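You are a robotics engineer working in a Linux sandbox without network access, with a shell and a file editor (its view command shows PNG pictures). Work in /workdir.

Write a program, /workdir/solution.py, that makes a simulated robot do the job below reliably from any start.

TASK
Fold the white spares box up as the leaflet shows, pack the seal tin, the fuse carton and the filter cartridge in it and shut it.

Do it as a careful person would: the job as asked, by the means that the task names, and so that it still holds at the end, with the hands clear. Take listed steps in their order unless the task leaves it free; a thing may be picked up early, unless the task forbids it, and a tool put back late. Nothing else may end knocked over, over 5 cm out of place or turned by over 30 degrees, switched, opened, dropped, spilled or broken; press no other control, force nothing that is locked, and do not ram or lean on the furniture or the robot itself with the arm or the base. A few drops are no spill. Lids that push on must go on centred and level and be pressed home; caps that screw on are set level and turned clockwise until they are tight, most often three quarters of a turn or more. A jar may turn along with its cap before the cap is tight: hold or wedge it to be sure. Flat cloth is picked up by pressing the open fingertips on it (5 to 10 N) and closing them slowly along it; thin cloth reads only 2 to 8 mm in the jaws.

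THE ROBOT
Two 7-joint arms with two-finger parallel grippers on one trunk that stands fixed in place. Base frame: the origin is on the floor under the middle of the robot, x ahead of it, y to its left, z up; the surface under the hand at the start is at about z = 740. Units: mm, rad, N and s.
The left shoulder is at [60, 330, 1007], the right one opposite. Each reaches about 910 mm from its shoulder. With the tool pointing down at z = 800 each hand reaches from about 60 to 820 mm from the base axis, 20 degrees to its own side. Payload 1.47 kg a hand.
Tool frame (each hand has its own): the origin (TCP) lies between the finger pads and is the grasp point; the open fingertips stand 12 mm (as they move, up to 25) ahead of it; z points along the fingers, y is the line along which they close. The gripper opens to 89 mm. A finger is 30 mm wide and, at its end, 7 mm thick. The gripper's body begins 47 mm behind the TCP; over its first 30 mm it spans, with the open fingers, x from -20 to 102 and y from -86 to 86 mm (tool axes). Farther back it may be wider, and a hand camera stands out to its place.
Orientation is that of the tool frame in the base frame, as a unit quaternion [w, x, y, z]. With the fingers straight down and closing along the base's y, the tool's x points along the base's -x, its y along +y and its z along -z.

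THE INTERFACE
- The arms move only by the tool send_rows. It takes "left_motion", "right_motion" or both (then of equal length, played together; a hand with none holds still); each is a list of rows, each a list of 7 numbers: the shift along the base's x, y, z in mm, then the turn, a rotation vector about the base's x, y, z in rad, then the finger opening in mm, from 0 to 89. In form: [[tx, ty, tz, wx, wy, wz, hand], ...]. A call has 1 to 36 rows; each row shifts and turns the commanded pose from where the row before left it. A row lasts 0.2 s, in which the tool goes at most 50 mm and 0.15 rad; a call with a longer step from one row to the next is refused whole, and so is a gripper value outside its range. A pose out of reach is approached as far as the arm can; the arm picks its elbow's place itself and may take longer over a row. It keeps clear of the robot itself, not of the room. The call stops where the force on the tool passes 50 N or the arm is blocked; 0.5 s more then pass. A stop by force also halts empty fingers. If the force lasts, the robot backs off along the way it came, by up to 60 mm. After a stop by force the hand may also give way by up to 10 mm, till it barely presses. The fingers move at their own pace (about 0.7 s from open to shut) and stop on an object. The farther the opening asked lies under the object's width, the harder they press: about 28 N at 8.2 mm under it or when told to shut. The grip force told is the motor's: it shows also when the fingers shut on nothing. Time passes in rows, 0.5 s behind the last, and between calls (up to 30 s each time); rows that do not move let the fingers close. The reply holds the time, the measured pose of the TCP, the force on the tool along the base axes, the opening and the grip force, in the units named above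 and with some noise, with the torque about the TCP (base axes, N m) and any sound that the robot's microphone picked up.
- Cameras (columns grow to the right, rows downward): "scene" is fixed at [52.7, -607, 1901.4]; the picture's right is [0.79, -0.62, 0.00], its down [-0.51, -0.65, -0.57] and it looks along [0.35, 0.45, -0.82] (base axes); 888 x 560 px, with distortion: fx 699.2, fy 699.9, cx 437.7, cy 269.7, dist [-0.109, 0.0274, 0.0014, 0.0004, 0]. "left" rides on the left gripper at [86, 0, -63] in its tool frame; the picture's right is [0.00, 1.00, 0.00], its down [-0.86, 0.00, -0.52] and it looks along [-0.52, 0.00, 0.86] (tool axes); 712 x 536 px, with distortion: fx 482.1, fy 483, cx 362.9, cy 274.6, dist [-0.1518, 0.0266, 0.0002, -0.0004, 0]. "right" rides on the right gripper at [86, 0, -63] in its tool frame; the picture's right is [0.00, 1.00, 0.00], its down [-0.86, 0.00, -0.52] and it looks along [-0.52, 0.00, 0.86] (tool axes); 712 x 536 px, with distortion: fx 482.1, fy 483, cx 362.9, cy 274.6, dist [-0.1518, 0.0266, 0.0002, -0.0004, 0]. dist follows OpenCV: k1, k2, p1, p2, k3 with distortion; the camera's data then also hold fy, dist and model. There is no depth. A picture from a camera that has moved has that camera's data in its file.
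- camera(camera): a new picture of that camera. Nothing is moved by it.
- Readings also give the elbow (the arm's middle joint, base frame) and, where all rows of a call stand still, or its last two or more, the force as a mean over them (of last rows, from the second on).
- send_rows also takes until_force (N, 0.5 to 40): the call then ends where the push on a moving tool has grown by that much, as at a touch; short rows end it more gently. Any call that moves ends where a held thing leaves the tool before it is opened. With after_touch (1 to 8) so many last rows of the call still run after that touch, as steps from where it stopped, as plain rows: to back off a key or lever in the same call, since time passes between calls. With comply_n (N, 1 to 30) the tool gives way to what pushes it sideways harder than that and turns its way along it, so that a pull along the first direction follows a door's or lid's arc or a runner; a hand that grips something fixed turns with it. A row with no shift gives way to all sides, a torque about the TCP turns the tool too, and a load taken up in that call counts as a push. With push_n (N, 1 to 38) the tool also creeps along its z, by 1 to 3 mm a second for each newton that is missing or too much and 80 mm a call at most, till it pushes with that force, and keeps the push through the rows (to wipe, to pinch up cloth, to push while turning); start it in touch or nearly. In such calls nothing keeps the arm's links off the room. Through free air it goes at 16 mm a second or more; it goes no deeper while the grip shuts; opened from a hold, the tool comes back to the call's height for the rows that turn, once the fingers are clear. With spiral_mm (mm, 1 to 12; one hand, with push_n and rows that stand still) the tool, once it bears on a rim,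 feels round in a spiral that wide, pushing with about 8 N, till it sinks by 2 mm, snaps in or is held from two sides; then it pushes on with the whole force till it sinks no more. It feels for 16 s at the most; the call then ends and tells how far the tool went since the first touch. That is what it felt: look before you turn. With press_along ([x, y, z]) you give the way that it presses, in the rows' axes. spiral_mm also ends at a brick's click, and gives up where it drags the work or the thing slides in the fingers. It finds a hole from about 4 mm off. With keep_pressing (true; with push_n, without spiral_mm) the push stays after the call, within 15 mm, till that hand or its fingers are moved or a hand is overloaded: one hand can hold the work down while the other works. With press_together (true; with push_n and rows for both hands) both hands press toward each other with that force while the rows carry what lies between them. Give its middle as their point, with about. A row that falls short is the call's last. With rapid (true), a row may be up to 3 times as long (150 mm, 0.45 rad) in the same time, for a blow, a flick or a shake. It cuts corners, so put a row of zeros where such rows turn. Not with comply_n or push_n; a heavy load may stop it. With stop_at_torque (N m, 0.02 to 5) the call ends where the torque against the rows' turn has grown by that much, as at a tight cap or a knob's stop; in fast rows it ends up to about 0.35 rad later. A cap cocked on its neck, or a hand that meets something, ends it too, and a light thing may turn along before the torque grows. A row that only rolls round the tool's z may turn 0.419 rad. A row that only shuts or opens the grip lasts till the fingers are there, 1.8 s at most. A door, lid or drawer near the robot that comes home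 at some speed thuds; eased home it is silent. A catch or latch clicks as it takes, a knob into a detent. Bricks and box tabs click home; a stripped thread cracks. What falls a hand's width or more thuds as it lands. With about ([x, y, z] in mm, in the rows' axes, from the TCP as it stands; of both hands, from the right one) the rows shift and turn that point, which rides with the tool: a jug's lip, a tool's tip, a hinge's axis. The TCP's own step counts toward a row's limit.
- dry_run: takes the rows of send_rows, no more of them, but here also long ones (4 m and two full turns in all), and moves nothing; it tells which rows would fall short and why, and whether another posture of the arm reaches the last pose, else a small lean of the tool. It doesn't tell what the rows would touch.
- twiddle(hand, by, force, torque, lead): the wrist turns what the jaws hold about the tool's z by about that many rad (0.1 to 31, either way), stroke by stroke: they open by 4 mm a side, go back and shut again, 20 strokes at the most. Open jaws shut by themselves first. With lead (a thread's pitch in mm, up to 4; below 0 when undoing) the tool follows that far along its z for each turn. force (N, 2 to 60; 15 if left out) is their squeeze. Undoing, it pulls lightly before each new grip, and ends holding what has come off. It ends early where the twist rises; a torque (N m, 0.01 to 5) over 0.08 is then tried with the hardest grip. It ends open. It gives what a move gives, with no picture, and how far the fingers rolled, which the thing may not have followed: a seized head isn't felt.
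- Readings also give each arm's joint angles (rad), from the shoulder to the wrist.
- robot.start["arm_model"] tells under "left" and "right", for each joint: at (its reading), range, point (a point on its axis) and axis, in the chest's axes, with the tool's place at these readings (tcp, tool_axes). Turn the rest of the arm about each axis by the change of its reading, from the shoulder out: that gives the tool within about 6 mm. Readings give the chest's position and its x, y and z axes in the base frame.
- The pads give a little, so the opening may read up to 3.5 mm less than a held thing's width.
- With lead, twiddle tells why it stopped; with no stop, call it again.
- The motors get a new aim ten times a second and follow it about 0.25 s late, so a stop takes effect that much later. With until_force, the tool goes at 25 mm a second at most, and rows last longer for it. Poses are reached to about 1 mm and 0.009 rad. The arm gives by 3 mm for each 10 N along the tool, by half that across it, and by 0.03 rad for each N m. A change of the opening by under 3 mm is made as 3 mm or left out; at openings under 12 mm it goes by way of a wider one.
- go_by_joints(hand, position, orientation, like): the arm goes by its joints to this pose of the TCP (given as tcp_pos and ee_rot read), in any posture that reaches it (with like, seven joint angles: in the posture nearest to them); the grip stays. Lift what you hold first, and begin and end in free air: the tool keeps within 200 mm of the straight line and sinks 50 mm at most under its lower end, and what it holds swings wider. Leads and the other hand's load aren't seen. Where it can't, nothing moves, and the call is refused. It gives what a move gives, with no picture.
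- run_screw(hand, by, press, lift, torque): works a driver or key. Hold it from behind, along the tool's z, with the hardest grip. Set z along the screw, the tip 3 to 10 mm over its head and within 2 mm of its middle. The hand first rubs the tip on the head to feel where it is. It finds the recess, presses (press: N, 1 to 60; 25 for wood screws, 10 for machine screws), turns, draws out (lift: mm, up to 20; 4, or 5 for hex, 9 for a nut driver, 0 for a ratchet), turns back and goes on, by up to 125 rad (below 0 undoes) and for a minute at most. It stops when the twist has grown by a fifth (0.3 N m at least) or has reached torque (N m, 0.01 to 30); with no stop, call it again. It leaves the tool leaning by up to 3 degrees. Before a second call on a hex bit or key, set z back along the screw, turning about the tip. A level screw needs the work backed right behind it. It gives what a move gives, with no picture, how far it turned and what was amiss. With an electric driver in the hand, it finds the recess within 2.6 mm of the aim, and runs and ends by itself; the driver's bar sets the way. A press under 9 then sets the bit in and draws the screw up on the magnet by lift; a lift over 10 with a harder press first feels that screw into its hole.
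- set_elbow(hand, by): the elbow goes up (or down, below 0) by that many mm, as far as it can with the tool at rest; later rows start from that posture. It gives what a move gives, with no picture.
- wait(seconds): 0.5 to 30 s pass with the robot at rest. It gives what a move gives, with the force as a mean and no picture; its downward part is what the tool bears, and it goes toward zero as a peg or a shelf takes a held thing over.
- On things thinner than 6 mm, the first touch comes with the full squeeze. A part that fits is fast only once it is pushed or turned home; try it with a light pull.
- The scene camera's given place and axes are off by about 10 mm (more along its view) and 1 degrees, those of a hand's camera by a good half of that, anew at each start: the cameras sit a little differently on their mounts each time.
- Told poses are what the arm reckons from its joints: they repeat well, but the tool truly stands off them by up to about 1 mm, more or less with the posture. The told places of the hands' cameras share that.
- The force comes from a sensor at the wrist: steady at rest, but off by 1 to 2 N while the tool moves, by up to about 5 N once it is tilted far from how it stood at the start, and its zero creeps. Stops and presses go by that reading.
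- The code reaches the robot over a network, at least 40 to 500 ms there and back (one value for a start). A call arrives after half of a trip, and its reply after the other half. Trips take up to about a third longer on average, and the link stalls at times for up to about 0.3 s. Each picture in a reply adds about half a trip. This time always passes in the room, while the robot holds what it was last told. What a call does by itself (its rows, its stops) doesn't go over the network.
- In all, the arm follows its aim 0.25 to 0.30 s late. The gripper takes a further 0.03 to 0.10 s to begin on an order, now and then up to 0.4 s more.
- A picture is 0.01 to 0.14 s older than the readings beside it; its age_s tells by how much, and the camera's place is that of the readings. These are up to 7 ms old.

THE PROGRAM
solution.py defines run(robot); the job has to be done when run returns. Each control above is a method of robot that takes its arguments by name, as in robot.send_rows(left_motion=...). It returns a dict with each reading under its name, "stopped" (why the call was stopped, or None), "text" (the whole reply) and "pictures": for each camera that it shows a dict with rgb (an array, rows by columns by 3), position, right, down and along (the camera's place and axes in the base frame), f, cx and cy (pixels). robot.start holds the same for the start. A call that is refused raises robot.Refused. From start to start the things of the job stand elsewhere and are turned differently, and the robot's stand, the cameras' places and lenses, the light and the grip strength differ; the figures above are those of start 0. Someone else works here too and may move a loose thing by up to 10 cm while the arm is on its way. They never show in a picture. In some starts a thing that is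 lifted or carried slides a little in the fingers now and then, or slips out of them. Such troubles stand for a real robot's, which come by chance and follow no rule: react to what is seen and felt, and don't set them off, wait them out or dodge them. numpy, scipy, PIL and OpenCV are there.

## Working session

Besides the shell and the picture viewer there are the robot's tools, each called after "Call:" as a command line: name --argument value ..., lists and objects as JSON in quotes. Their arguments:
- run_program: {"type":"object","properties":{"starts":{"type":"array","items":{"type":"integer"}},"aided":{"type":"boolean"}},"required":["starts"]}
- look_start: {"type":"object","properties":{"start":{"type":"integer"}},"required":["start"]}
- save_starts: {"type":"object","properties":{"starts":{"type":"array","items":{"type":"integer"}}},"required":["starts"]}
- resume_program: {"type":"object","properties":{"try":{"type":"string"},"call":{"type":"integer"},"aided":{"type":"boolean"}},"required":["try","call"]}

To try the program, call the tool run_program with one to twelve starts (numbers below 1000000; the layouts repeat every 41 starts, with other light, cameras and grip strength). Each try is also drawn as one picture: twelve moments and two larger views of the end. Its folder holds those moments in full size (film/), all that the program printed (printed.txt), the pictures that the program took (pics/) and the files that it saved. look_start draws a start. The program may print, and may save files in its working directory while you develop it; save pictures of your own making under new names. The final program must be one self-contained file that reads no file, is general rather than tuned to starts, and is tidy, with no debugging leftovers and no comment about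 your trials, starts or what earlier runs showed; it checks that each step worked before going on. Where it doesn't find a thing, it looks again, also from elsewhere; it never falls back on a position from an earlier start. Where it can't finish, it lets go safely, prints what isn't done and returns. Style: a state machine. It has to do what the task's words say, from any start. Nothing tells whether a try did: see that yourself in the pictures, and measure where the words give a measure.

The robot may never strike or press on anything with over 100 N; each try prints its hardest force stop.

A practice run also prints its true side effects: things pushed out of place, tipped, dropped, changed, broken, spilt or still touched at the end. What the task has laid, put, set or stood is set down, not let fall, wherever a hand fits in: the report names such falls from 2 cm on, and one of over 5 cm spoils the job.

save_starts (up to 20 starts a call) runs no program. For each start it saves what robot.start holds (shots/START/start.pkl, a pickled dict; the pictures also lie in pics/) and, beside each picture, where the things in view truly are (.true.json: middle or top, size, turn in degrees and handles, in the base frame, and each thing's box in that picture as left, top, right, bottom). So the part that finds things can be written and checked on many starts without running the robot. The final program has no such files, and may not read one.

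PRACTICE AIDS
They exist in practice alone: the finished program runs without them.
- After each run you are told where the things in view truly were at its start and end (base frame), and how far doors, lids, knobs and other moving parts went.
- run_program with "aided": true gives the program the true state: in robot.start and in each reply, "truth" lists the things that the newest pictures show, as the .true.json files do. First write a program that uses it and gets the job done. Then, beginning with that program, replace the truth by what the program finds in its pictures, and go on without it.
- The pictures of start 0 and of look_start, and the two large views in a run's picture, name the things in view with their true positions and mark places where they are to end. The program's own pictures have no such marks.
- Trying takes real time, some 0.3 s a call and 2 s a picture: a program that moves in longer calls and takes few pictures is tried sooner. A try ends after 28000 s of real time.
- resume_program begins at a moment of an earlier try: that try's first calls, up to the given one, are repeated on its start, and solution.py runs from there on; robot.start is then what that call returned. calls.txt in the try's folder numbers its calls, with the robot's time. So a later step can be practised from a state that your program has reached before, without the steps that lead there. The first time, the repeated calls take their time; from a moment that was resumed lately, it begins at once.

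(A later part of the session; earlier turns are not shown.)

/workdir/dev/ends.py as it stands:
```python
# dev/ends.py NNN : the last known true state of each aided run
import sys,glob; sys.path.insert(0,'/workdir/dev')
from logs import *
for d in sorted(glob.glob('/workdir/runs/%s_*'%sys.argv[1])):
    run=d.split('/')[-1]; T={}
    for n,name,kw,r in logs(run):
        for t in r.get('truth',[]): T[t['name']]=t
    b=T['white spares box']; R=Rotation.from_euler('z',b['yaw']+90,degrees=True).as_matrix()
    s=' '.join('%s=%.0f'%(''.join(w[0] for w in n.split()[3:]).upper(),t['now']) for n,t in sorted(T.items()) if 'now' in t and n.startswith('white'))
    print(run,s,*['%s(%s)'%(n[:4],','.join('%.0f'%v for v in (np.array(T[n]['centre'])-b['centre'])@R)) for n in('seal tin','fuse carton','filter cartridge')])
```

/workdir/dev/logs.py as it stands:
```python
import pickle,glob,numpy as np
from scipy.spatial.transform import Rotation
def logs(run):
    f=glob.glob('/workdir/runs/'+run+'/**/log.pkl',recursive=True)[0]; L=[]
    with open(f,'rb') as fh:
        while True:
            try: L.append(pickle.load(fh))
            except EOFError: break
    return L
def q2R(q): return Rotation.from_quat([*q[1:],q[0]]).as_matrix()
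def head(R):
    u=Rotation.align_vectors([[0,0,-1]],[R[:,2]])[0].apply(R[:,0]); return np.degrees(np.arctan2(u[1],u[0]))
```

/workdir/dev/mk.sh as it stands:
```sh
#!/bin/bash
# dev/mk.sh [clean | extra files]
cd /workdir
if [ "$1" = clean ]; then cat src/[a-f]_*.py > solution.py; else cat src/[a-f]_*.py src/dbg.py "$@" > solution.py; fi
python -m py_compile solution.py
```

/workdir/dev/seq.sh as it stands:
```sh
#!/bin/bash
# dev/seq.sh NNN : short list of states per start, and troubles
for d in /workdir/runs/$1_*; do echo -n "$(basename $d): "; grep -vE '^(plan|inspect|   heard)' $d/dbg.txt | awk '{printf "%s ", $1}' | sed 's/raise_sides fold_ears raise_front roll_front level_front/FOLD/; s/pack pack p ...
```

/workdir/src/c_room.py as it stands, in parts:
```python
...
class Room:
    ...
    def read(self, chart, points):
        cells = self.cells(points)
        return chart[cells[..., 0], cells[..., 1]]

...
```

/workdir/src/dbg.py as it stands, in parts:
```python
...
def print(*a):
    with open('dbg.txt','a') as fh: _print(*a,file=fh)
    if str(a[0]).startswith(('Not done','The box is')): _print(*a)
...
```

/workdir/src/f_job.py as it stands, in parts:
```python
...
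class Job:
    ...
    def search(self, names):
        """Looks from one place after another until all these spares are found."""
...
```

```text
truly, parts that move: white spares box wall top turns from 90 (shut) to 0 (open) degrees: -0 at the start, -0 to 89.6 on the way, 86.3 at the end; white spares box front wall turns from 90 (shut) to 0 (open) degrees: -0 at the start, -0.1 to 90.6 on the way, 89.5 at the end; white spares box inner wall turns from 90 (shut) to 0 (open) degrees: -0 at the start, -0.1 to 123.7 on the way, 93.1 at the end; white spares box left front ear turns from 90 (shut) to 0 (open) degrees: -0 at the start, -23 to 154.5 on the way, 89.6 at the end; white spares box right front ear turns from 90 (shut) to 0 (open) degrees: -0 at the start, -24.8 to 153.8 on the way, 89.6 at the end; white spares box left side turns from 90 (shut) to 0 (open) degrees: -0 at the start, -0 to 145.4 on the way, 89.2 at the end; white spares box right side turns from 90 (shut) to 0 (open) degrees: -0 at the start, -0.1 to 146.1 on the way, 89.3 at the end; white spares box back wall turns from 90 (shut) to 0 (open) degrees: -0 at the start, -0.6 to 90.5 on the way, 87.5 at the end
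The box is folded, packed and shut.

start 1055: the program ran to its end; ended at 770 s after 375 calls; force stops 0; side effects: none; picture: runs/121_start1055/film.png
truly, at the start (base frame, mm): white spares box middle [520.0, 252.0, 741.0], turned -78.0 degrees; seal tin middle [526.0, 49.0, 750.0], turned 0.0 degrees; white spares box inside top [522.0, 252.0, 743.0], turned -78.0 degrees; fuse carton middle [504.0, -84.0, 750.0], turned -42.0 degrees; filter cartridge middle [609.0, 82.0, 750.0], turned 123.0 degrees; white spares box right front ear middle [451.0, 129.0, 741.0], turned to -0.0 degrees (shut 90.0, open 0.0); white spares box right side middle [542.0, 147.0, 741.0], turned to -0.0 degrees (shut 90.0, open 0.0); white spares box wall top middle [401.0, 228.0, 741.0], turned to -0.0 degrees (shut 90.0, open 0.0); white spares box inner wall middle [374.0, 222.0, 741.0], turned to -0.0 degrees (shut 90.0, open 0.0); white spares box front wall middle [430.0, 233.0, 741.0], turned to -0.0 degrees (shut 90.0, open 0.0); white spares box left front ear middle [408.0, 338.0, 741.0], turned to -0.0 degrees (shut 90.0, open 0.0); white spares box left side middle [499.0, 357.0, 741.0], turned to -0.0 degrees (shut 90.0, open 0.0); white spares box right back ear middle [632.0, 166.0, 741.0], turned to 0.0 degrees (shut 90.0, open 0.0); white spares box back wall middle [611.0, 271.0, 741.0], turned to -0.0 degrees (shut 90.0, open 0.0); box leaflet middle [829.0, -127.0, 873.0], turned -88.0 degrees; white spares box left back ear middle [589.0, 375.0, 741.0], turned to 0.0 degrees (shut 90.0, open 0.0)
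truly, at the end (base frame, mm): white spares box middle [468.0, 21.0, 741.0], turned 0.0 degrees; grease tub middle [282.0, -420.0, 764.0], turned -90.0 degrees; oil bottle middle [282.0, -568.0, 785.0], turned -90.0 degrees; care caddy middle [462.0, -545.0, 750.0], turned -90.0 degrees; purple nozzle brush middle [282.0, -675.0, 793.0], turned -90.0 degrees
truly, parts that move: white spares box right front ear turns from 90 (shut) to 0 (open) degrees: -0 at the start, -24.1 to 154.4 on the way, 89.6 at the end; white spares box right side turns from 90 (shut) to 0 (open) degrees: -0 at the start, -0.1 to 145.9 on the way, 90.3 at the end; white spares box wall top turns from 90 (shut) to 0 (open) degrees: -0 at the start, -0 to 97.4 on the way, 91 at the end; white spares box inner wall turns from 90 (shut) to 0 (open) degrees: -0 at the start, -0 to 110.2 on the way, 88.2 at the end; white spares box front wall turns from 90 (shut) to 0 (open) degrees: -0 at the start, -0.1 to 90.5 on the way, 89.4 at the end; white spares box left front ear turns from 90 (shut) to 0 (open) degrees: -0 at the start, -25.6 to 154 on the way, 89.6 at the end; white spares box left side turns from 90 (shut) to 0 (open) degrees: -0 at the start, -0 to 146.5 on the way, 89.4 at the end; white spares box right back ear turns from 90 (shut) to 0 (open) degrees: 0 at the start, -24.1 to 162.4 on the way, 89.5 at the end
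The box is folded, packed and shut.

start 1061: the program ran to its end; ended at 781 s after 335 calls; force stops 0; side effects: none; picture: runs/121_start1061/film.png
truly, at the start (base frame, mm): white spares box middle [451.0, 91.0, 741.0], turned -67.0 degrees; seal tin middle [356.0, -175.0, 750.0], turned 25.0 degrees; white spares box inside top [452.0, 92.0, 743.0], turned -67.0 degrees; fuse carton middle [522.0, -149.0, 750.0], turned 164.0 degrees; filter cartridge middle [450.0, -167.0, 750.0], turned -5.0 degrees; box leaflet middle [693.0, -232.0, 873.0], turned -93.0 degrees; white spares box front wall middle [366.0, 55.0, 741.0], turned to -0.0 degrees (shut 90.0, open 0.0); white spares box wall top middle [340.0, 43.0, 741.0], turned to -0.0 degrees (shut 90.0, open 0.0); white spares box left front ear middle [324.0, 153.0, 741.0], turned to -0.0 degrees (shut 90.0, open 0.0); white spares box inner wall middle [313.0, 32.0, 741.0], turned to -0.0 degrees (shut 90.0, open 0.0); white spares box left side middle [409.0, 190.0, 741.0], turned to -0.0 degrees (shut 90.0, open 0.0); white spares box right front ear middle [408.0, -44.0, 741.0], turned to -0.0 degrees (shut 90.0, open 0.0); white spares box right side middle [493.0, -7.0, 741.0], turned to -0.0 degrees (shut 90.0, open 0.0); white spares box back wall middle [536.0, 128.0, 741.0], turned to -0.0 degrees (shut 90.0, open 0.0); white spares box left back ear middle [493.0, 226.0, 741.0], turned to 0.0 degrees (shut 90.0, open 0.0); white spares box right back ear middle [577.0, 29.0, 741.0], turned to 0.0 degrees (shut 90.0, open 0.0)
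truly, at the end (base frame, mm): white spares box middle [449.0, 21.0, 741.0], turned 0.0 degrees; knurled piston nut middle [492.0, 513.0, 872.0], turned -90.0 degrees; follower plate middle [492.0, 512.0, 858.0], turned 90.0 degrees; new seal middle [492.0, 512.0, 847.0], turned 90.0 degrees; guide ring middle [492.0, 512.0, 834.0], turned 90.0 degrees; new seal middle [492.0, 512.0, 820.0], turned 90.0 degrees; worn seal middle [422.0, 388.0, 745.0], turned 90.0 degrees; grease tub middle [232.0, -520.0, 764.0], turned -90.0 degrees; worn seal middle [512.0, 388.0, 745.0], turned 90.0 degrees; care caddy middle [412.0, -645.0, 750.0], turned -90.0 degrees; oil bottle middle [232.0, -668.0, 785.0], turned -90.0 degrees
truly, parts that move: white spares box front wall turns from 90 (shut) to 0 (open) degrees: -0 at the start, -0.1 to 90.5 on the way, 89.4 at the end; white spares box wall top turns from 90 (shut) to 0 (open) degrees: -0 at the start, -0 to 96.9 on the way, 89.7 at the end; white spares box left front ear turns from 90 (shut) to 0 (open) degrees: -0 at the start, -27.7 to 153.9 on the way, 89.6 at the end; white spares box inner wall turns from 90 (shut) to 0 (open) degrees: -0 at the start, -0 to 109.6 on the way, 89.6 at the end; white spares box left side turns from 90 (shut) to 0 (open) degrees: -0 at the start, -0 to 147.1 on the way, 90.8 at the end; white spares box right front ear turns from 90 (shut) to 0 (open) degrees: -0 at the start, -21.7 to 155.5 on the way, 89.6 at the end; white spares box right side turns from 90 (shut) to 0 (open) degrees: -0 at the start, -0 to 145 on the way, 90 at the end; white spares box back wall turns from 90 (shut) to 0 (open) degrees: -0 at the start, -0.3 to 90.5 on the way, 87.5 at the end
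The box is folded, packed and shut.

start 1042: the program ran to its end; ended at 634 s after 362 calls; force stops 0; side effects: none; picture: runs/121_start1042/film.png
truly, at the start (base frame, mm): white spares box middle [484.0, 144.0, 741.0], turned -72.0 degrees; seal tin middle [492.0, -67.0, 750.0], turned 102.0 degrees; white spares box inside top [485.0, 145.0, 743.0], turned -72.0 degrees; fuse carton middle [338.0, -28.0, 750.0], turned -45.0 degrees; filter cartridge middle [581.0, -60.0, 750.0], turned 153.0 degrees; white spares box left side middle [451.0, 246.0, 741.0], turned to -0.0 degrees (shut 90.0, open 0.0); white spares box left back ear middle [539.0, 274.0, 741.0], turned to 0.0 degrees (shut 90.0, open 0.0); white spares box left front ear middle [363.0, 218.0, 741.0], turned to -0.0 degrees (shut 90.0, open 0.0); knurled piston nut middle [492.0, 513.0, 872.0], turned -90.0 degrees; follower plate middle [492.0, 513.0, 858.0], turned 90.0 degrees; white spares box back wall middle [572.0, 172.0, 741.0], turned to -0.0 degrees (shut 90.0, open 0.0); white spares box front wall middle [396.0, 116.0, 741.0], turned to -0.0 degrees (shut 90.0, open 0.0); worn seal middle [422.0, 388.0, 745.0], turned 90.0 degrees; new seal middle [492.0, 513.0, 847.0], turned 90.0 degrees; worn seal middle [512.0, 388.0, 745.0], turned 90.0 degrees; white spares box wall top middle [368.0, 108.0, 741.0], turned to -0.0 degrees (shut 90.0, open 0.0)
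truly, at the end (base frame, mm): white spares box middle [469.0, 17.0, 741.0], turned 0.0 degrees; knurled piston nut middle [492.0, 513.0, 872.0], turned -90.0 degrees; follower plate middle [492.0, 513.0, 858.0], turned 90.0 degrees; new seal middle [492.0, 513.0, 847.0], turned 90.0 degrees; guide ring middle [492.0, 513.0, 834.0], turned 90.0 degrees; new seal middle [492.0, 513.0, 820.0], turned 90.0 degrees; worn seal middle [422.0, 388.0, 745.0], turned 90.0 degrees; grease tub middle [232.0, -520.0, 764.0], turned -90.0 degrees; worn seal middle [512.0, 388.0, 745.0], turned 90.0 degrees; care caddy middle [412.0, -645.0, 750.0], turned -90.0 degrees; oil bottle middle [232.0, -668.0, 785.0], turned -90.0 degrees; scrap tray middle [492.0, 653.0, 754.0], turned -90.0 degrees
truly, parts that move: white spares box left side turns from 90 (shut) to 0 (open) degrees: -0 at the start, -0 to 146.5 on the way, 89.3 at the end; white spares box left back ear turns from 90 (shut) to 0 (open) degrees: 0 at the start, -26 to 162.5 on the way, 89.4 at the end; white spares box left front ear turns from 90 (shut) to 0 (open) degrees: -0 at the start, -26.1 to 152.1 on the way, 89.6 at the end; white spares box back wall turns from 90 (shut) to 0 (open) degrees: -0 at the start, -0.6 to 90.5 on the way, 87.6 at the end; white spares box front wall turns from 90 (shut) to 0 (open) degrees: -0 at the start, -0.1 to 90.5 on the way, 89.4 at the end; white spares box wall top turns from 90 (shut) to 0 (open) degrees: -0 at the start, -0 to 97.7 on the way, 90.6 at the end; white spares box left lid wing turns from 90 (shut) to 0 (open) degrees: 0 at the start, -0.1 to 172 on the way, 97.7 at the end; white spares box right side turns from 90 (shut) to 0 (open) degrees: -0 at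 the start, -0 to 145.4 on the way, 89.8 at the end
The box is folded, packed and shut.

start 1064: the program ran to its end; ended at 639 s after 306 calls; force stops 0; side effects: none; picture: runs/121_start1064/film.png
truly, at the start (base frame, mm): white spares box middle [454.0, 121.0, 741.0], turned -106.0 degrees; seal tin middle [296.0, -256.0, 750.0], turned 123.0 degrees; white spares box inside top [455.0, 121.0, 743.0], turned -106.0 degrees; fuse carton middle [450.0, -203.0, 750.0], turned -103.0 degrees; filter cartridge middle [336.0, -165.0, 750.0], turned 156.0 degrees; white spares box back wall middle [542.0, 96.0, 741.0], turned to -0.0 degrees (shut 90.0, open 0.0); white spares box right back ear middle [512.0, -7.0, 741.0], turned to 0.0 degrees (shut 90.0, open 0.0); box leaflet middle [686.0, -285.0, 873.0], turned -90.0 degrees; white spares box right side middle [424.0, 19.0, 741.0], turned to -0.0 degrees (shut 90.0, open 0.0); white spares box lid middle [626.0, 71.0, 741.0], turned to -0.0 degrees (shut 90.0, open 0.0); white spares box left back ear middle [572.0, 198.0, 741.0], turned to 0.0 degrees (shut 90.0, open 0.0); white spares box right lid wing middle [602.0, -22.0, 741.0], turned to 0.0 degrees (shut 90.0, open 0.0); white spares box left side middle [484.0, 224.0, 741.0], turned to -0.0 degrees (shut 90.0, open 0.0); white spares box front wall middle [365.0, 147.0, 741.0], turned to -0.0 degrees (shut 90.0, open 0.0); white spares box left lid wing middle [656.0, 162.0, 741.0], turned to 0.0 degrees (shut 90.0, open 0.0); white spares box right front ear middle [335.0, 45.0, 741.0], turned to -0.0 degrees (shut 90.0, open 0.0)
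truly, at the end (base frame, mm): white spares box middle [445.0, -20.0, 741.0], turned 1.0 degrees; knurled piston nut middle [442.0, 463.0, 872.0], turned -90.0 degrees; follower plate middle [442.0, 463.0, 858.0], turned 90.0 degrees; new seal middle [442.0, 463.0, 847.0], turned 90.0 degrees; guide ring middle [442.0, 463.0, 834.0], turned 90.0 degrees; new seal middle [442.0, 463.0, 820.0], turned 90.0 degrees; worn seal middle [372.0, 338.0, 745.0], turned 90.0 degrees; worn seal middle [462.0, 338.0, 745.0], turned 90.0 degrees; scrap tray middle [442.0, 603.0, 754.0], turned -90.0 degrees; grease tub middle [182.0, -570.0, 764.0], turned -90.0 degrees; care caddy middle [362.0, -695.0, 750.0], turned -90.0 degrees; box leaflet middle [686.0, -285.0, 873.0], turned -90.0 degrees; piston leaflet middle [722.0, 465.0, 873.0], turned -90.0 degrees
truly, parts that move: white spares box back wall turns from 90 (shut) to 0 (open) degrees: -0 at the start, -0.2 to 90.5 on the way, 87.6 at the end; white spares box right back ear turns from 90 (shut) to 0 (open) degrees: 0 at the start, -25.7 to 162.9 on the way, 89.5 at the end; white spares box right side turns from 90 (shut) to 0 (open) degrees: -0 at the start, -0 to 146.5 on the way, 90 at the end; white spares box lid turns from 90 (shut) to 0 (open) degrees: -0 at the start, -0.1 to 92.6 on the way, 92.6 at the end; white spares box left back ear turns from 90 (shut) to 0 (open) degrees: 0 at the start, -26.1 to 162.9 on the way, 89.5 at the end; white spares box right lid wing turns from 90 (shut) to 0 (open) degrees: 0 at the start, 0 to 172 on the way, 98.5 at the end; white spares box left side turns from 90 (shut) to 0 (open) degrees: -0 at the start, -0 to 146.7 on the way, 89.9 at the end; white spares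 box front wall turns from 90 (shut) to 0 (open) degrees: -0 at the start, -0.1 to 90.5 on the way, 89.4 at the end
The box is folded, packed and shut.

start 1026: the program ran to its end; ended at 706 s after 345 calls; force stops 0; side effects: none; picture: runs/121_start1026/film.png
truly, at the start (base frame, mm): white spares box middle [456.0, 159.0, 741.0], turned -104.0 degrees; seal tin middle [355.0, -111.0, 750.0], turned -165.0 degrees; white spares box inside top [457.0, 158.0, 743.0], turned -104.0 degrees; fuse carton middle [629.0, -131.0, 750.0], turned 78.0 degrees; filter cartridge middle [553.0, -98.0, 750.0], turned -35.0 degrees; white spares box front wall middle [366.0, 181.0, 741.0], turned to -0.0 degrees (shut 90.0, open 0.0); white spares box right side middle [429.0, 55.0, 741.0], turned to -0.0 degrees (shut 90.0, open 0.0); white spares box back wall middle [545.0, 136.0, 741.0], turned to -0.0 degrees (shut 90.0, open 0.0); white spares box wall top middle [338.0, 188.0, 741.0], turned to -0.0 degrees (shut 90.0, open 0.0); white spares box right front ear middle [340.0, 77.0, 741.0], turned to -0.0 degrees (shut 90.0, open 0.0); white spares box left side middle [482.0, 262.0, 741.0], turned to -0.0 degrees (shut 90.0, open 0.0); white spares box right back ear middle [518.0, 32.0, 741.0], turned to 0.0 degrees (shut 90.0, open 0.0); white spares box inner wall middle [310.0, 195.0, 741.0], turned to -0.0 degrees (shut 90.0, open 0.0); white spares box left front ear middle [392.0, 285.0, 741.0], turned to -0.0 degrees (shut 90.0, open 0.0); box leaflet middle [834.0, -189.0, 873.0], turned -89.0 degrees; white spares box left back ear middle [571.0, 240.0, 741.0], turned to 0.0 degrees (shut 90.0, open 0.0)
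truly, at the end (base frame, mm): white spares box middle [468.0, 22.0, 741.0], turned -1.0 degrees; knurled piston nut middle [542.0, 563.0, 872.0], turned -90.0 degrees; follower plate middle [542.0, 563.0, 858.0], turned 90.0 degrees; new seal middle [542.0, 563.0, 847.0], turned 90.0 degrees; guide ring middle [542.0, 563.0, 834.0], turned 90.0 degrees; grease tub middle [282.0, -470.0, 764.0], turned -90.0 degrees; new seal middle [542.0, 563.0, 820.0], turned 90.0 degrees; worn seal middle [472.0, 438.0, 745.0], turned 90.0 degrees; care caddy middle [462.0, -595.0, 750.0], turned -90.0 degrees; oil bottle middle [282.0, -618.0, 785.0], turned -90.0 degrees; worn seal middle [562.0, 438.0, 745.0], turned 90.0 degrees
truly, parts that move: white spares box front wall turns from 90 (shut) to 0 (open) degrees: -0 at the start, -0.1 to 90.5 on the way, 89.4 at the end; white spares box right side turns from 90 (shut) to 0 (open) degrees: -0 at the start, -0.1 to 145.6 on the way, 89.8 at the end; white spares box back wall turns from 90 (shut) to 0 (open) degrees: -0 at the start, -0.8 to 90.5 on the way, 87.5 at the end; white spares box wall top turns from 90 (shut) to 0 (open) degrees: -0 at the start, -0 to 89.4 on the way, 87.1 at the end; white spares box right front ear turns from 90 (shut) to 0 (open) degrees: -0 at the start, -23.3 to 155.9 on the way, 89.6 at the end; white spares box left side turns from 90 (shut) to 0 (open) degrees: -0 at the start, -0 to 145.8 on the way, 89.3 at the end; white spares box right back ear turns from 90 (shut) to 0 (open) degrees: 0 at the start, -23.2 to 164.2 on the way, 89.5 at the end; white spares box inner wall turns from 90 (shut) to 0 (open) degrees: -0 at the start, -0 to 113.5 on the way, 92.3 at the end
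The box is folded, packed and shut.

start 1050: the program ran to its end; ended at 650 s after 356 calls; force stops 0; side effects: none; picture: runs/121_start1050/film.png
truly, at the start (base frame, mm): white spares box middle [493.0, 204.0, 741.0], turned -87.0 degrees; seal tin middle [540.0, -88.0, 750.0], turned -86.0 degrees; white spares box inside top [495.0, 205.0, 743.0], turned -87.0 degrees; fuse carton middle [493.0, -12.0, 750.0], turned -80.0 degrees; filter cartridge middle [471.0, -177.0, 750.0], turned 157.0 degrees; white spares box front wall middle [401.0, 200.0, 741.0], turned to -0.0 degrees (shut 90.0, open 0.0); white spares box wall top middle [372.0, 198.0, 741.0], turned to -0.0 degrees (shut 90.0, open 0.0); white spares box inner wall middle [344.0, 197.0, 741.0], turned to -0.0 degrees (shut 90.0, open 0.0); white spares box left front ear middle [395.0, 306.0, 741.0], turned to -0.0 degrees (shut 90.0, open 0.0); white spares box left side middle [488.0, 311.0, 741.0], turned to -0.0 degrees (shut 90.0, open 0.0); white spares box right front ear middle [407.0, 93.0, 741.0], turned to -0.0 degrees (shut 90.0, open 0.0); white spares box right side middle [499.0, 97.0, 741.0], turned to -0.0 degrees (shut 90.0, open 0.0); white spares box back wall middle [585.0, 209.0, 741.0], turned to -0.0 degrees (shut 90.0, open 0.0); white spares box left back ear middle [579.0, 316.0, 741.0], turned to 0.0 degrees (shut 90.0, open 0.0); white spares box right back ear middle [591.0, 102.0, 741.0], turned to 0.0 degrees (shut 90.0, open 0.0); worn seal middle [522.0, 438.0, 745.0], turned 90.0 degrees
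truly, at the end (base frame, mm): white spares box middle [505.0, 22.0, 741.0], turned 0.0 degrees; grease tub middle [332.0, -470.0, 764.0], turned -90.0 degrees; knurled piston nut middle [592.0, 563.0, 872.0], turned -90.0 degrees; follower plate middle [592.0, 563.0, 858.0], turned 90.0 degrees; new seal middle [592.0, 563.0, 847.0], turned 90.0 degrees; guide ring middle [592.0, 563.0, 834.0], turned 90.0 degrees; new seal middle [592.0, 563.0, 820.0], turned 90.0 degrees; oil bottle middle [332.0, -618.0, 785.0], turned -90.0 degrees; care caddy middle [512.0, -595.0, 750.0], turned -90.0 degrees
truly, parts that move: white spares box front wall turns from 90 (shut) to 0 (open) degrees: -0 at the start, -0.1 to 90.7 on the way, 89.5 at the end; white spares box wall top turns from 90 (shut) to 0 (open) degrees: -0 at the start, -0 to 87.9 on the way, 84.6 at the end; white spares box inner wall turns from 90 (shut) to 0 (open) degrees: -0 at the start, -0 to 125.7 on the way, 95 at the end; white spares box left front ear turns from 90 (shut) to 0 (open) degrees: -0 at the start, -23.8 to 154.3 on the way, 89.6 at the end; white spares box left side turns from 90 (shut) to 0 (open) degrees: -0 at the start, -0 to 145.8 on the way, 89.2 at the end; white spares box right front ear turns from 90 (shut) to 0 (open) degrees: -0 at the start, -24.1 to 155.1 on the way, 89.6 at the end; white spares box right side turns from 90 (shut) to 0 (open) degrees: -0 at the start, -0.1 to 145.9 on the way, 89.2 at the end; white spares box back wall turns from 90 (shut) to 0 (open) degrees: -0 at the start, -0.6 to 90.5 on the way, 87.5 at the end
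The box is folded, packed and shut.

start 1027: the program ran to its end; ended at 716 s after 343 calls; force stops 0; side effects: none; picture: runs/121_start1027/film.png
truly, at the start (base frame, mm): white spares box middle [550.0, 147.0, 741.0], turned -99.0 degrees; seal tin middle [473.0, -130.0, 750.0], turned -126.0 degrees; white spares box inside top [551.0, 147.0, 743.0], turned -99.0 degrees; fuse carton middle [432.0, -51.0, 750.0], turned -22.0 degrees; filter cartridge middle [560.0, -172.0, 750.0], turned -38.0 degrees; white spares box front wall middle [459.0, 161.0, 741.0], turned to -0.0 degrees (shut 90.0, open 0.0); white spares box wall top middle [430.0, 165.0, 741.0], turned to -0.0 degrees (shut 90.0, open 0.0); white spares box left front ear middle [475.0, 267.0, 741.0], turned to -0.0 degrees (shut 90.0, open 0.0); white spares box inner wall middle [402.0, 170.0, 741.0], turned to -0.0 degrees (shut 90.0, open 0.0); white spares box left side middle [566.0, 253.0, 741.0], turned to -0.0 degrees (shut 90.0, open 0.0); white spares box right front ear middle [442.0, 55.0, 741.0], turned to -0.0 degrees (shut 90.0, open 0.0); white spares box right side middle [534.0, 41.0, 741.0], turned to -0.0 degrees (shut 90.0, open 0.0); white spares box back wall middle [641.0, 133.0, 741.0], turned to -0.0 degrees (shut 90.0, open 0.0); worn seal middle [512.0, 388.0, 745.0], turned 90.0 degrees; white spares box left back ear middle [657.0, 239.0, 741.0], turned to 0.0 degrees (shut 90.0, open 0.0); worn seal middle [422.0, 388.0, 745.0], turned 90.0 degrees
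truly, at the end (base frame, mm): white spares box middle [468.0, 23.0, 741.0], turned 0.0 degrees; knurled piston nut middle [492.0, 513.0, 872.0], turned -90.0 degrees; follower plate middle [492.0, 513.0, 858.0], turned 90.0 degrees; new seal middle [492.0, 513.0, 847.0], turned 90.0 degrees; guide ring middle [492.0, 513.0, 834.0], turned 90.0 degrees; new seal middle [492.0, 513.0, 820.0], turned 90.0 degrees; worn seal middle [422.0, 388.0, 745.0], turned 90.0 degrees; grease tub middle [232.0, -520.0, 764.0], turned -90.0 degrees; worn seal middle [512.0, 388.0, 745.0], turned 90.0 degrees; care caddy middle [412.0, -645.0, 750.0], turned -90.0 degrees; oil bottle middle [232.0, -668.0, 785.0], turned -90.0 degrees
truly, parts that move: white spares box front wall turns from 90 (shut) to 0 (open) degrees: -0 at the start, -0.1 to 90.5 on the way, 89.4 at the end; white spares box wall top turns from 90 (shut) to 0 (open) degrees: -0 at the start, -0 to 97.7 on the way, 91.3 at the end; white spares box left front ear turns from 90 (shut) to 0 (open) degrees: -0 at the start, -27.3 to 153.9 on the way, 89.6 at the end; white spares box inner wall turns from 90 (shut) to 0 (open) degrees: -0 at the start, -0 to 110 on the way, 87.9 at the end; white spares box left side turns from 90 (shut) to 0 (open) degrees: -0 at the start, -0 to 147 on the way, 89.5 at the end; white spares box right front ear turns from 90 (shut) to 0 (open) degrees: -0 at the start, -22.3 to 154.3 on the way, 89.6 at the end; white spares box right side turns from 90 (shut) to 0 (open) degrees: -0 at the start, -0.1 to 145.2 on the way, 90.1 at the end; white spares box back wall turns from 90 (shut) to 0 (open) degrees: -0 at the start, -0.5 to 90.5 on the way, 87.6 at the end
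The box is folded, packed and shut.

start 1054: the program ran to its end; ended at 629 s after 352 calls; force stops 0; side effects: none; picture: runs/121_start1054/film.png
truly, at the start (base frame, mm): white spares box middle [490.0, 116.0, 741.0], turned -72.0 degrees; seal tin middle [606.0, -88.0, 750.0], turned -31.0 degrees; white spares box inside top [492.0, 116.0, 743.0], turned -72.0 degrees; fuse carton middle [472.0, -134.0, 750.0], turned -1.0 degrees; filter cartridge middle [528.0, -67.0, 750.0], turned 17.0 degrees; white spares box front wall middle [403.0, 87.0, 741.0], turned to -0.0 degrees (shut 90.0, open 0.0); white spares box left side middle [457.0, 218.0, 741.0], turned to -0.0 degrees (shut 90.0, open 0.0); white spares box left front ear middle [369.0, 189.0, 741.0], turned to -0.0 degrees (shut 90.0, open 0.0); white spares box wall top middle [375.0, 78.0, 741.0], turned to -0.0 degrees (shut 90.0, open 0.0); white spares box inner wall middle [348.0, 69.0, 741.0], turned to -0.0 degrees (shut 90.0, open 0.0); white spares box back wall middle [578.0, 145.0, 741.0], turned to -0.0 degrees (shut 90.0, open 0.0); white spares box left back ear middle [544.0, 246.0, 741.0], turned to 0.0 degrees (shut 90.0, open 0.0); white spares box right side middle [524.0, 14.0, 741.0], turned to -0.0 degrees (shut 90.0, open 0.0); white spares box right front ear middle [436.0, -15.0, 741.0], turned to -0.0 degrees (shut 90.0, open 0.0); white spares box right back ear middle [611.0, 43.0, 741.0], turned to 0.0 degrees (shut 90.0, open 0.0); white spares box lid middle [661.0, 172.0, 741.0], turned to -0.0 degrees (shut 90.0, open 0.0)
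truly, at the end (base frame, mm): white spares box middle [467.0, 20.0, 741.0], turned 0.0 degrees; knurled piston nut middle [542.0, 563.0, 872.0], turned -90.0 degrees; follower plate middle [542.0, 563.0, 858.0], turned 90.0 degrees; new seal middle [542.0, 563.0, 847.0], turned 90.0 degrees; guide ring middle [542.0, 563.0, 834.0], turned 90.0 degrees; grease tub middle [282.0, -470.0, 764.0], turned -90.0 degrees; new seal middle [542.0, 563.0, 820.0], turned 90.0 degrees; worn seal middle [472.0, 438.0, 745.0], turned 90.0 degrees; care caddy middle [462.0, -595.0, 750.0], turned -90.0 degrees; oil bottle middle [282.0, -618.0, 785.0], turned -90.0 degrees; worn seal middle [562.0, 438.0, 745.0], turned 90.0 degrees
truly, parts that move: white spares box front wall turns from 90 (shut) to 0 (open) degrees: -0 at the start, -0 to 90.7 on the way, 89.5 at the end; white spares box left side turns from 90 (shut) to 0 (open) degrees: -0 at the start, -0 to 146.7 on the way, 89.2 at the end; white spares box left front ear turns from 90 (shut) to 0 (open) degrees: -0 at the start, -26.6 to 153 on the way, 89.6 at the end; white spares box wall top turns from 90 (shut) to 0 (open) degrees: -0 at the start, -0.1 to 88 on the way, 84.6 at the end; white spares box inner wall turns from 90 (shut) to 0 (open) degrees: -0 at the start, -0 to 133.1 on the way, 95.3 at the end; white spares box back wall turns from 90 (shut) to 0 (open) degrees: -0 at the start, -0.7 to 90.5 on the way, 87.5 at the end; white spares box left back ear turns from 90 (shut) to 0 (open) degrees: 0 at the start, -26.6 to 161.4 on the way, 89.5 at the end; white spares box right side turns from 90 (shut) to 0 (open) degrees: -0 at the start, -0 to 145.4 on the way, 89.7 at the end
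The box is folded, packed and shut.
```

```bash
cd /workdir && dev/seq.sh 121 | cut -c1-200; python dev/ends.py 121 | cut -c1-190; dev/mk.sh clean; python dev/unused.py; awk 'length>120' solution.py; md5sum solution.py; cp solution.py old/solution_final_122.py
```

```text
121_start1026: survey drag drag FOLD PACK SHUT The 
121_start1027: survey drag drag FOLD PACK SHUT The 
121_start1042: survey make_room drag drag FOLD PACK SHUT The 
121_start1047: survey make_room make_room make_room drag FOLD PACK SHUT The 
121_start1048: survey make_room drag drag FOLD PACK SHUT The 
121_start1050: survey make_room drag FOLD pack pack Trouble PACK SHUT The 
Trouble in pack: the fuse carton is not between the fingers
121_start1054: survey drag drag FOLD PACK SHUT The 
121_start1055: survey make_room make_room drag drag FOLD PACK SHUT The 
121_start1057: survey make_room make_room drag drag drag FOLD PACK SHUT The 
121_start1061: survey drag FOLD pack pack Trouble pack pack pack SHUT The 
Trouble in pack: the fuse carton is not between the fingers
121_start1064: survey FOLD PACK SHUT The 
121_start1098: survey make_room make_room drag drag FOLD PACK SHUT The 
121_start1026 BW=88 FW=89 IW=92 LBE=89 LFE=90 LLW=97 LS=89 L=92 LF=87 RBE=90 RFE=90 RLW=100 RS=90 WT=87 seal(-13,33,12) fuse(37,-0,12) filt(-13,-35,12)
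121_start1027 BW=88 FW=89 IW=88 LBE=89 LFE=90 LLW=97 LS=90 L=92 LF=87 RBE=90 RFE=90 RLW=98 RS=90 WT=91 seal(-12,31,12) fuse(36,-2,12) filt(-14,-39,12)
121_start1042 BW=88 FW=89 IW=89 LBE=89 LFE=90 LLW=98 LS=89 L=93 LF=87 RBE=90 RFE=90 RLW=98 RS=90 WT=91 seal(-13,31,12) fuse(41,-2,12) filt(-8,-38,12)
121_start1047 BW=88 FW=89 IW=90 LBE=90 LFE=90 LLW=97 LS=91 L=92 LF=87 RBE=89 RFE=90 RLW=99 RS=90 WT=89 seal(-11,32,12) fuse(38,-1,12) filt(-13,-37,12)
121_start1048 BW=88 FW=90 IW=93 LBE=90 LFE=90 LLW=98 LS=89 L=92 LF=87 RBE=89 RFE=90 RLW=100 RS=89 WT=86 seal(-12,33,12) fuse(37,1,12) filt(-13,-36,12)
121_start1050 BW=88 FW=90 IW=95 LBE=90 LFE=90 LLW=97 LS=89 L=92 LF=87 RBE=90 RFE=90 RLW=99 RS=89 WT=85 seal(-12,29,12) fuse(40,-2,12) filt(-14,-39,12)
121_start1054 BW=88 FW=90 IW=95 LBE=90 LFE=90 LLW=97 LS=89 L=92 LF=86 RBE=89 RFE=90 RLW=98 RS=90 WT=85 seal(-10,34,12) fuse(36,0,12) filt(-15,-37,12)
121_start1055 BW=88 FW=89 IW=88 LBE=89 LFE=90 LLW=97 LS=89 L=93 LF=87 RBE=90 RFE=90 RLW=99 RS=90 WT=91 seal(-14,34,12) fuse(37,1,12) filt(-15,-34,12)
121_start1057 BW=88 FW=89 IW=87 LBE=89 LFE=90 LLW=98 LS=90 L=93 LF=87 RBE=90 RFE=90 RLW=99 RS=90 WT=92 seal(-13,34,12) fuse(36,2,12) filt(-15,-35,12)
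121_start1061 BW=88 FW=89 IW=90 LBE=90 LFE=90 LLW=98 LS=91 L=92 LF=87 RBE=90 RFE=90 RLW=99 RS=90 WT=90 seal(-14,33,12) fuse(36,0,12) filt(-14,-35,12)
121_start1064 BW=88 FW=89 IW=88 LBE=90 LFE=90 LLW=97 LS=90 L=93 LF=87 RBE=90 RFE=90 RLW=98 RS=90 WT=91 seal(-13,34,12) fuse(36,-1,12) filt(-15,-35,12)
121_start1098 BW=88 FW=89 IW=90 LBE=89 LFE=90 LLW=97 LS=89 L=92 LF=87 RBE=90 RFE=90 RLW=99 RS=90 WT=89 seal(-14,32,12) fuse(35,1,12) filt(-12,-37,12)
unused local place_to_shut _deg
unused local place_to_shut _y
78030cc7491722ab365567d46fe6a278  solution.py
```

```bash
cd /workdir && python - <<'E'
import sys,re; sys.path.insert(0,'/workdir/dev')
from logs import *
for run in ('121_start1050','121_start1061'):
    txt=open('runs/%s/dbg.txt'%run).read().split('\n'); i=[k for k,l in enumerate(txt) if l.startswith('Trouble')][0]
    n0=int(re.search(r'#(\d+)',txt[i-1]).group(1)); print(run,n0)
    for n,name,kw,r in logs(run):
        if n0-6<=n<=n0+8:
            t=[t for t in r.get('truth',[]) if t['name']=='fuse carton']
            print('  ',n,name,r['stack'][-2:],np.round(r.get('right_tcp_pos',0)),r.get('right_width'),(t[0]['centre'],t[0]['yaw']) if t else '')
E
```

```text
121_start1050 211
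   205 camera ['revisit', 'view'] 0 None ([447.0, -50.0, 750.0], -82.0)
   206 camera ['revisit', 'view'] 0 None ([447.0, -50.0, 750.0], -82.0)
   207 send_rows ['take', 'travel'] [453. -47. 836.] 78.8 ([447.0, -50.0, 750.0], -82.0)
   208 camera ['revisit', 'view'] 0 None ([447.0, -50.0, 750.0], -82.0)
   209 send_rows ['pack', 'take'] [448. -47. 789.] 67.7 ([391.0, -33.0, 750.0], -80.0)
   210 send_rows ['take', 'lower'] [448. -47. 769.] 67.7 ([381.0, -30.0, 750.0], -79.0)
   211 send_rows ['take', 'shift'] [448. -48. 769.] 46.6 ([381.0, -30.0, 750.0], -79.0)
   212 send_rows ['let_go', 'shift'] [448. -48. 769.] 46.6 ([381.0, -30.0, 750.0], -79.0)
   213 send_rows ['let_go', 'shift'] [448. -48. 838.] 46.6 ([381.0, -30.0, 750.0], -79.0)
   214 send_rows ['back_off', 'travel'] [ 372. -420. 1110.] 88.8 ([381.0, -30.0, 750.0], -79.0)
   215 go_by_joints ['back_off', 'settle'] [ 373. -419. 1110.] 88.8 ([381.0, -30.0, 750.0], -79.0)
   216 go_by_joints ['back_off', 'settle'] [ 373. -420. 1110.] 88.8 ([381.0, -30.0, 750.0], -79.0)
   217 send_rows ['look', 'travel'] [ 414.   62. 1089.] 88.8 ([381.0, -30.0, 750.0], -79.0)
   218 go_by_joints ['look', 'settle'] [ 415.   63. 1089.] 88.8 ([381.0, -30.0, 750.0], -79.0)
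   219 go_by_joints ['look', 'settle'] [ 415.   63. 1090.] 88.8 ([381.0, -30.0, 750.0], -79.0)
121_start1061 189
   183 camera ['revisit', 'view'] 0 None ([522.0, -149.0, 750.0], 164.0)
   184 camera ['revisit', 'view'] 0 None ([522.0, -149.0, 750.0], 164.0)
   185 send_rows ['take', 'travel'] [ 524. -147.  836.] 79.9 ([522.0, -149.0, 750.0], 164.0)
   186 camera ['revisit', 'view'] 0 None ([522.0, -149.0, 750.0], 164.0)
   187 send_rows ['pack', 'take'] [ 522. -148.  789.] 67.9 ([473.0, -110.0, 750.0], 162.0)
   188 send_rows ['take', 'lower'] [ 522. -148.  769.] 67.9 ([463.0, -102.0, 750.0], 162.0)
   189 send_rows ['take', 'shift'] [ 522. -148.  769.] 46.8 ([463.0, -102.0, 750.0], 162.0)
   190 send_rows ['let_go', 'shift'] [ 522. -148.  769.] 46.8 ([463.0, -102.0, 750.0], 162.0)
   191 send_rows ['let_go', 'shift'] [ 522. -149.  838.] 46.8 ([463.0, -102.0, 750.0], 162.0)
   192 send_rows ['back_off', 'travel'] [ 372. -420. 1111.] 88.3 ([463.0, -102.0, 750.0], 162.0)
   193 go_by_joints ['back_off', 'settle'] [ 372. -420. 1111.] 88.3 ([463.0, -102.0, 750.0], 162.0)
   194 go_by_joints ['back_off', 'settle'] [ 372. -420. 1110.] 88.3 ([463.0, -102.0, 750.0], 162.0)
   195 send_rows ['look', 'travel'] [ 364.   62. 1089.] 88.3 ([463.0, -102.0, 750.0], 162.0)
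   196 go_by_joints ['look', 'settle'] [ 364.   62. 1089.] 88.3 ([463.0, -102.0, 750.0], 162.0)
   197 go_by_joints ['look', 'settle'] [ 364.   63. 1089.] 88.3 ([463.0, -102.0, 750.0], 162.0)
```

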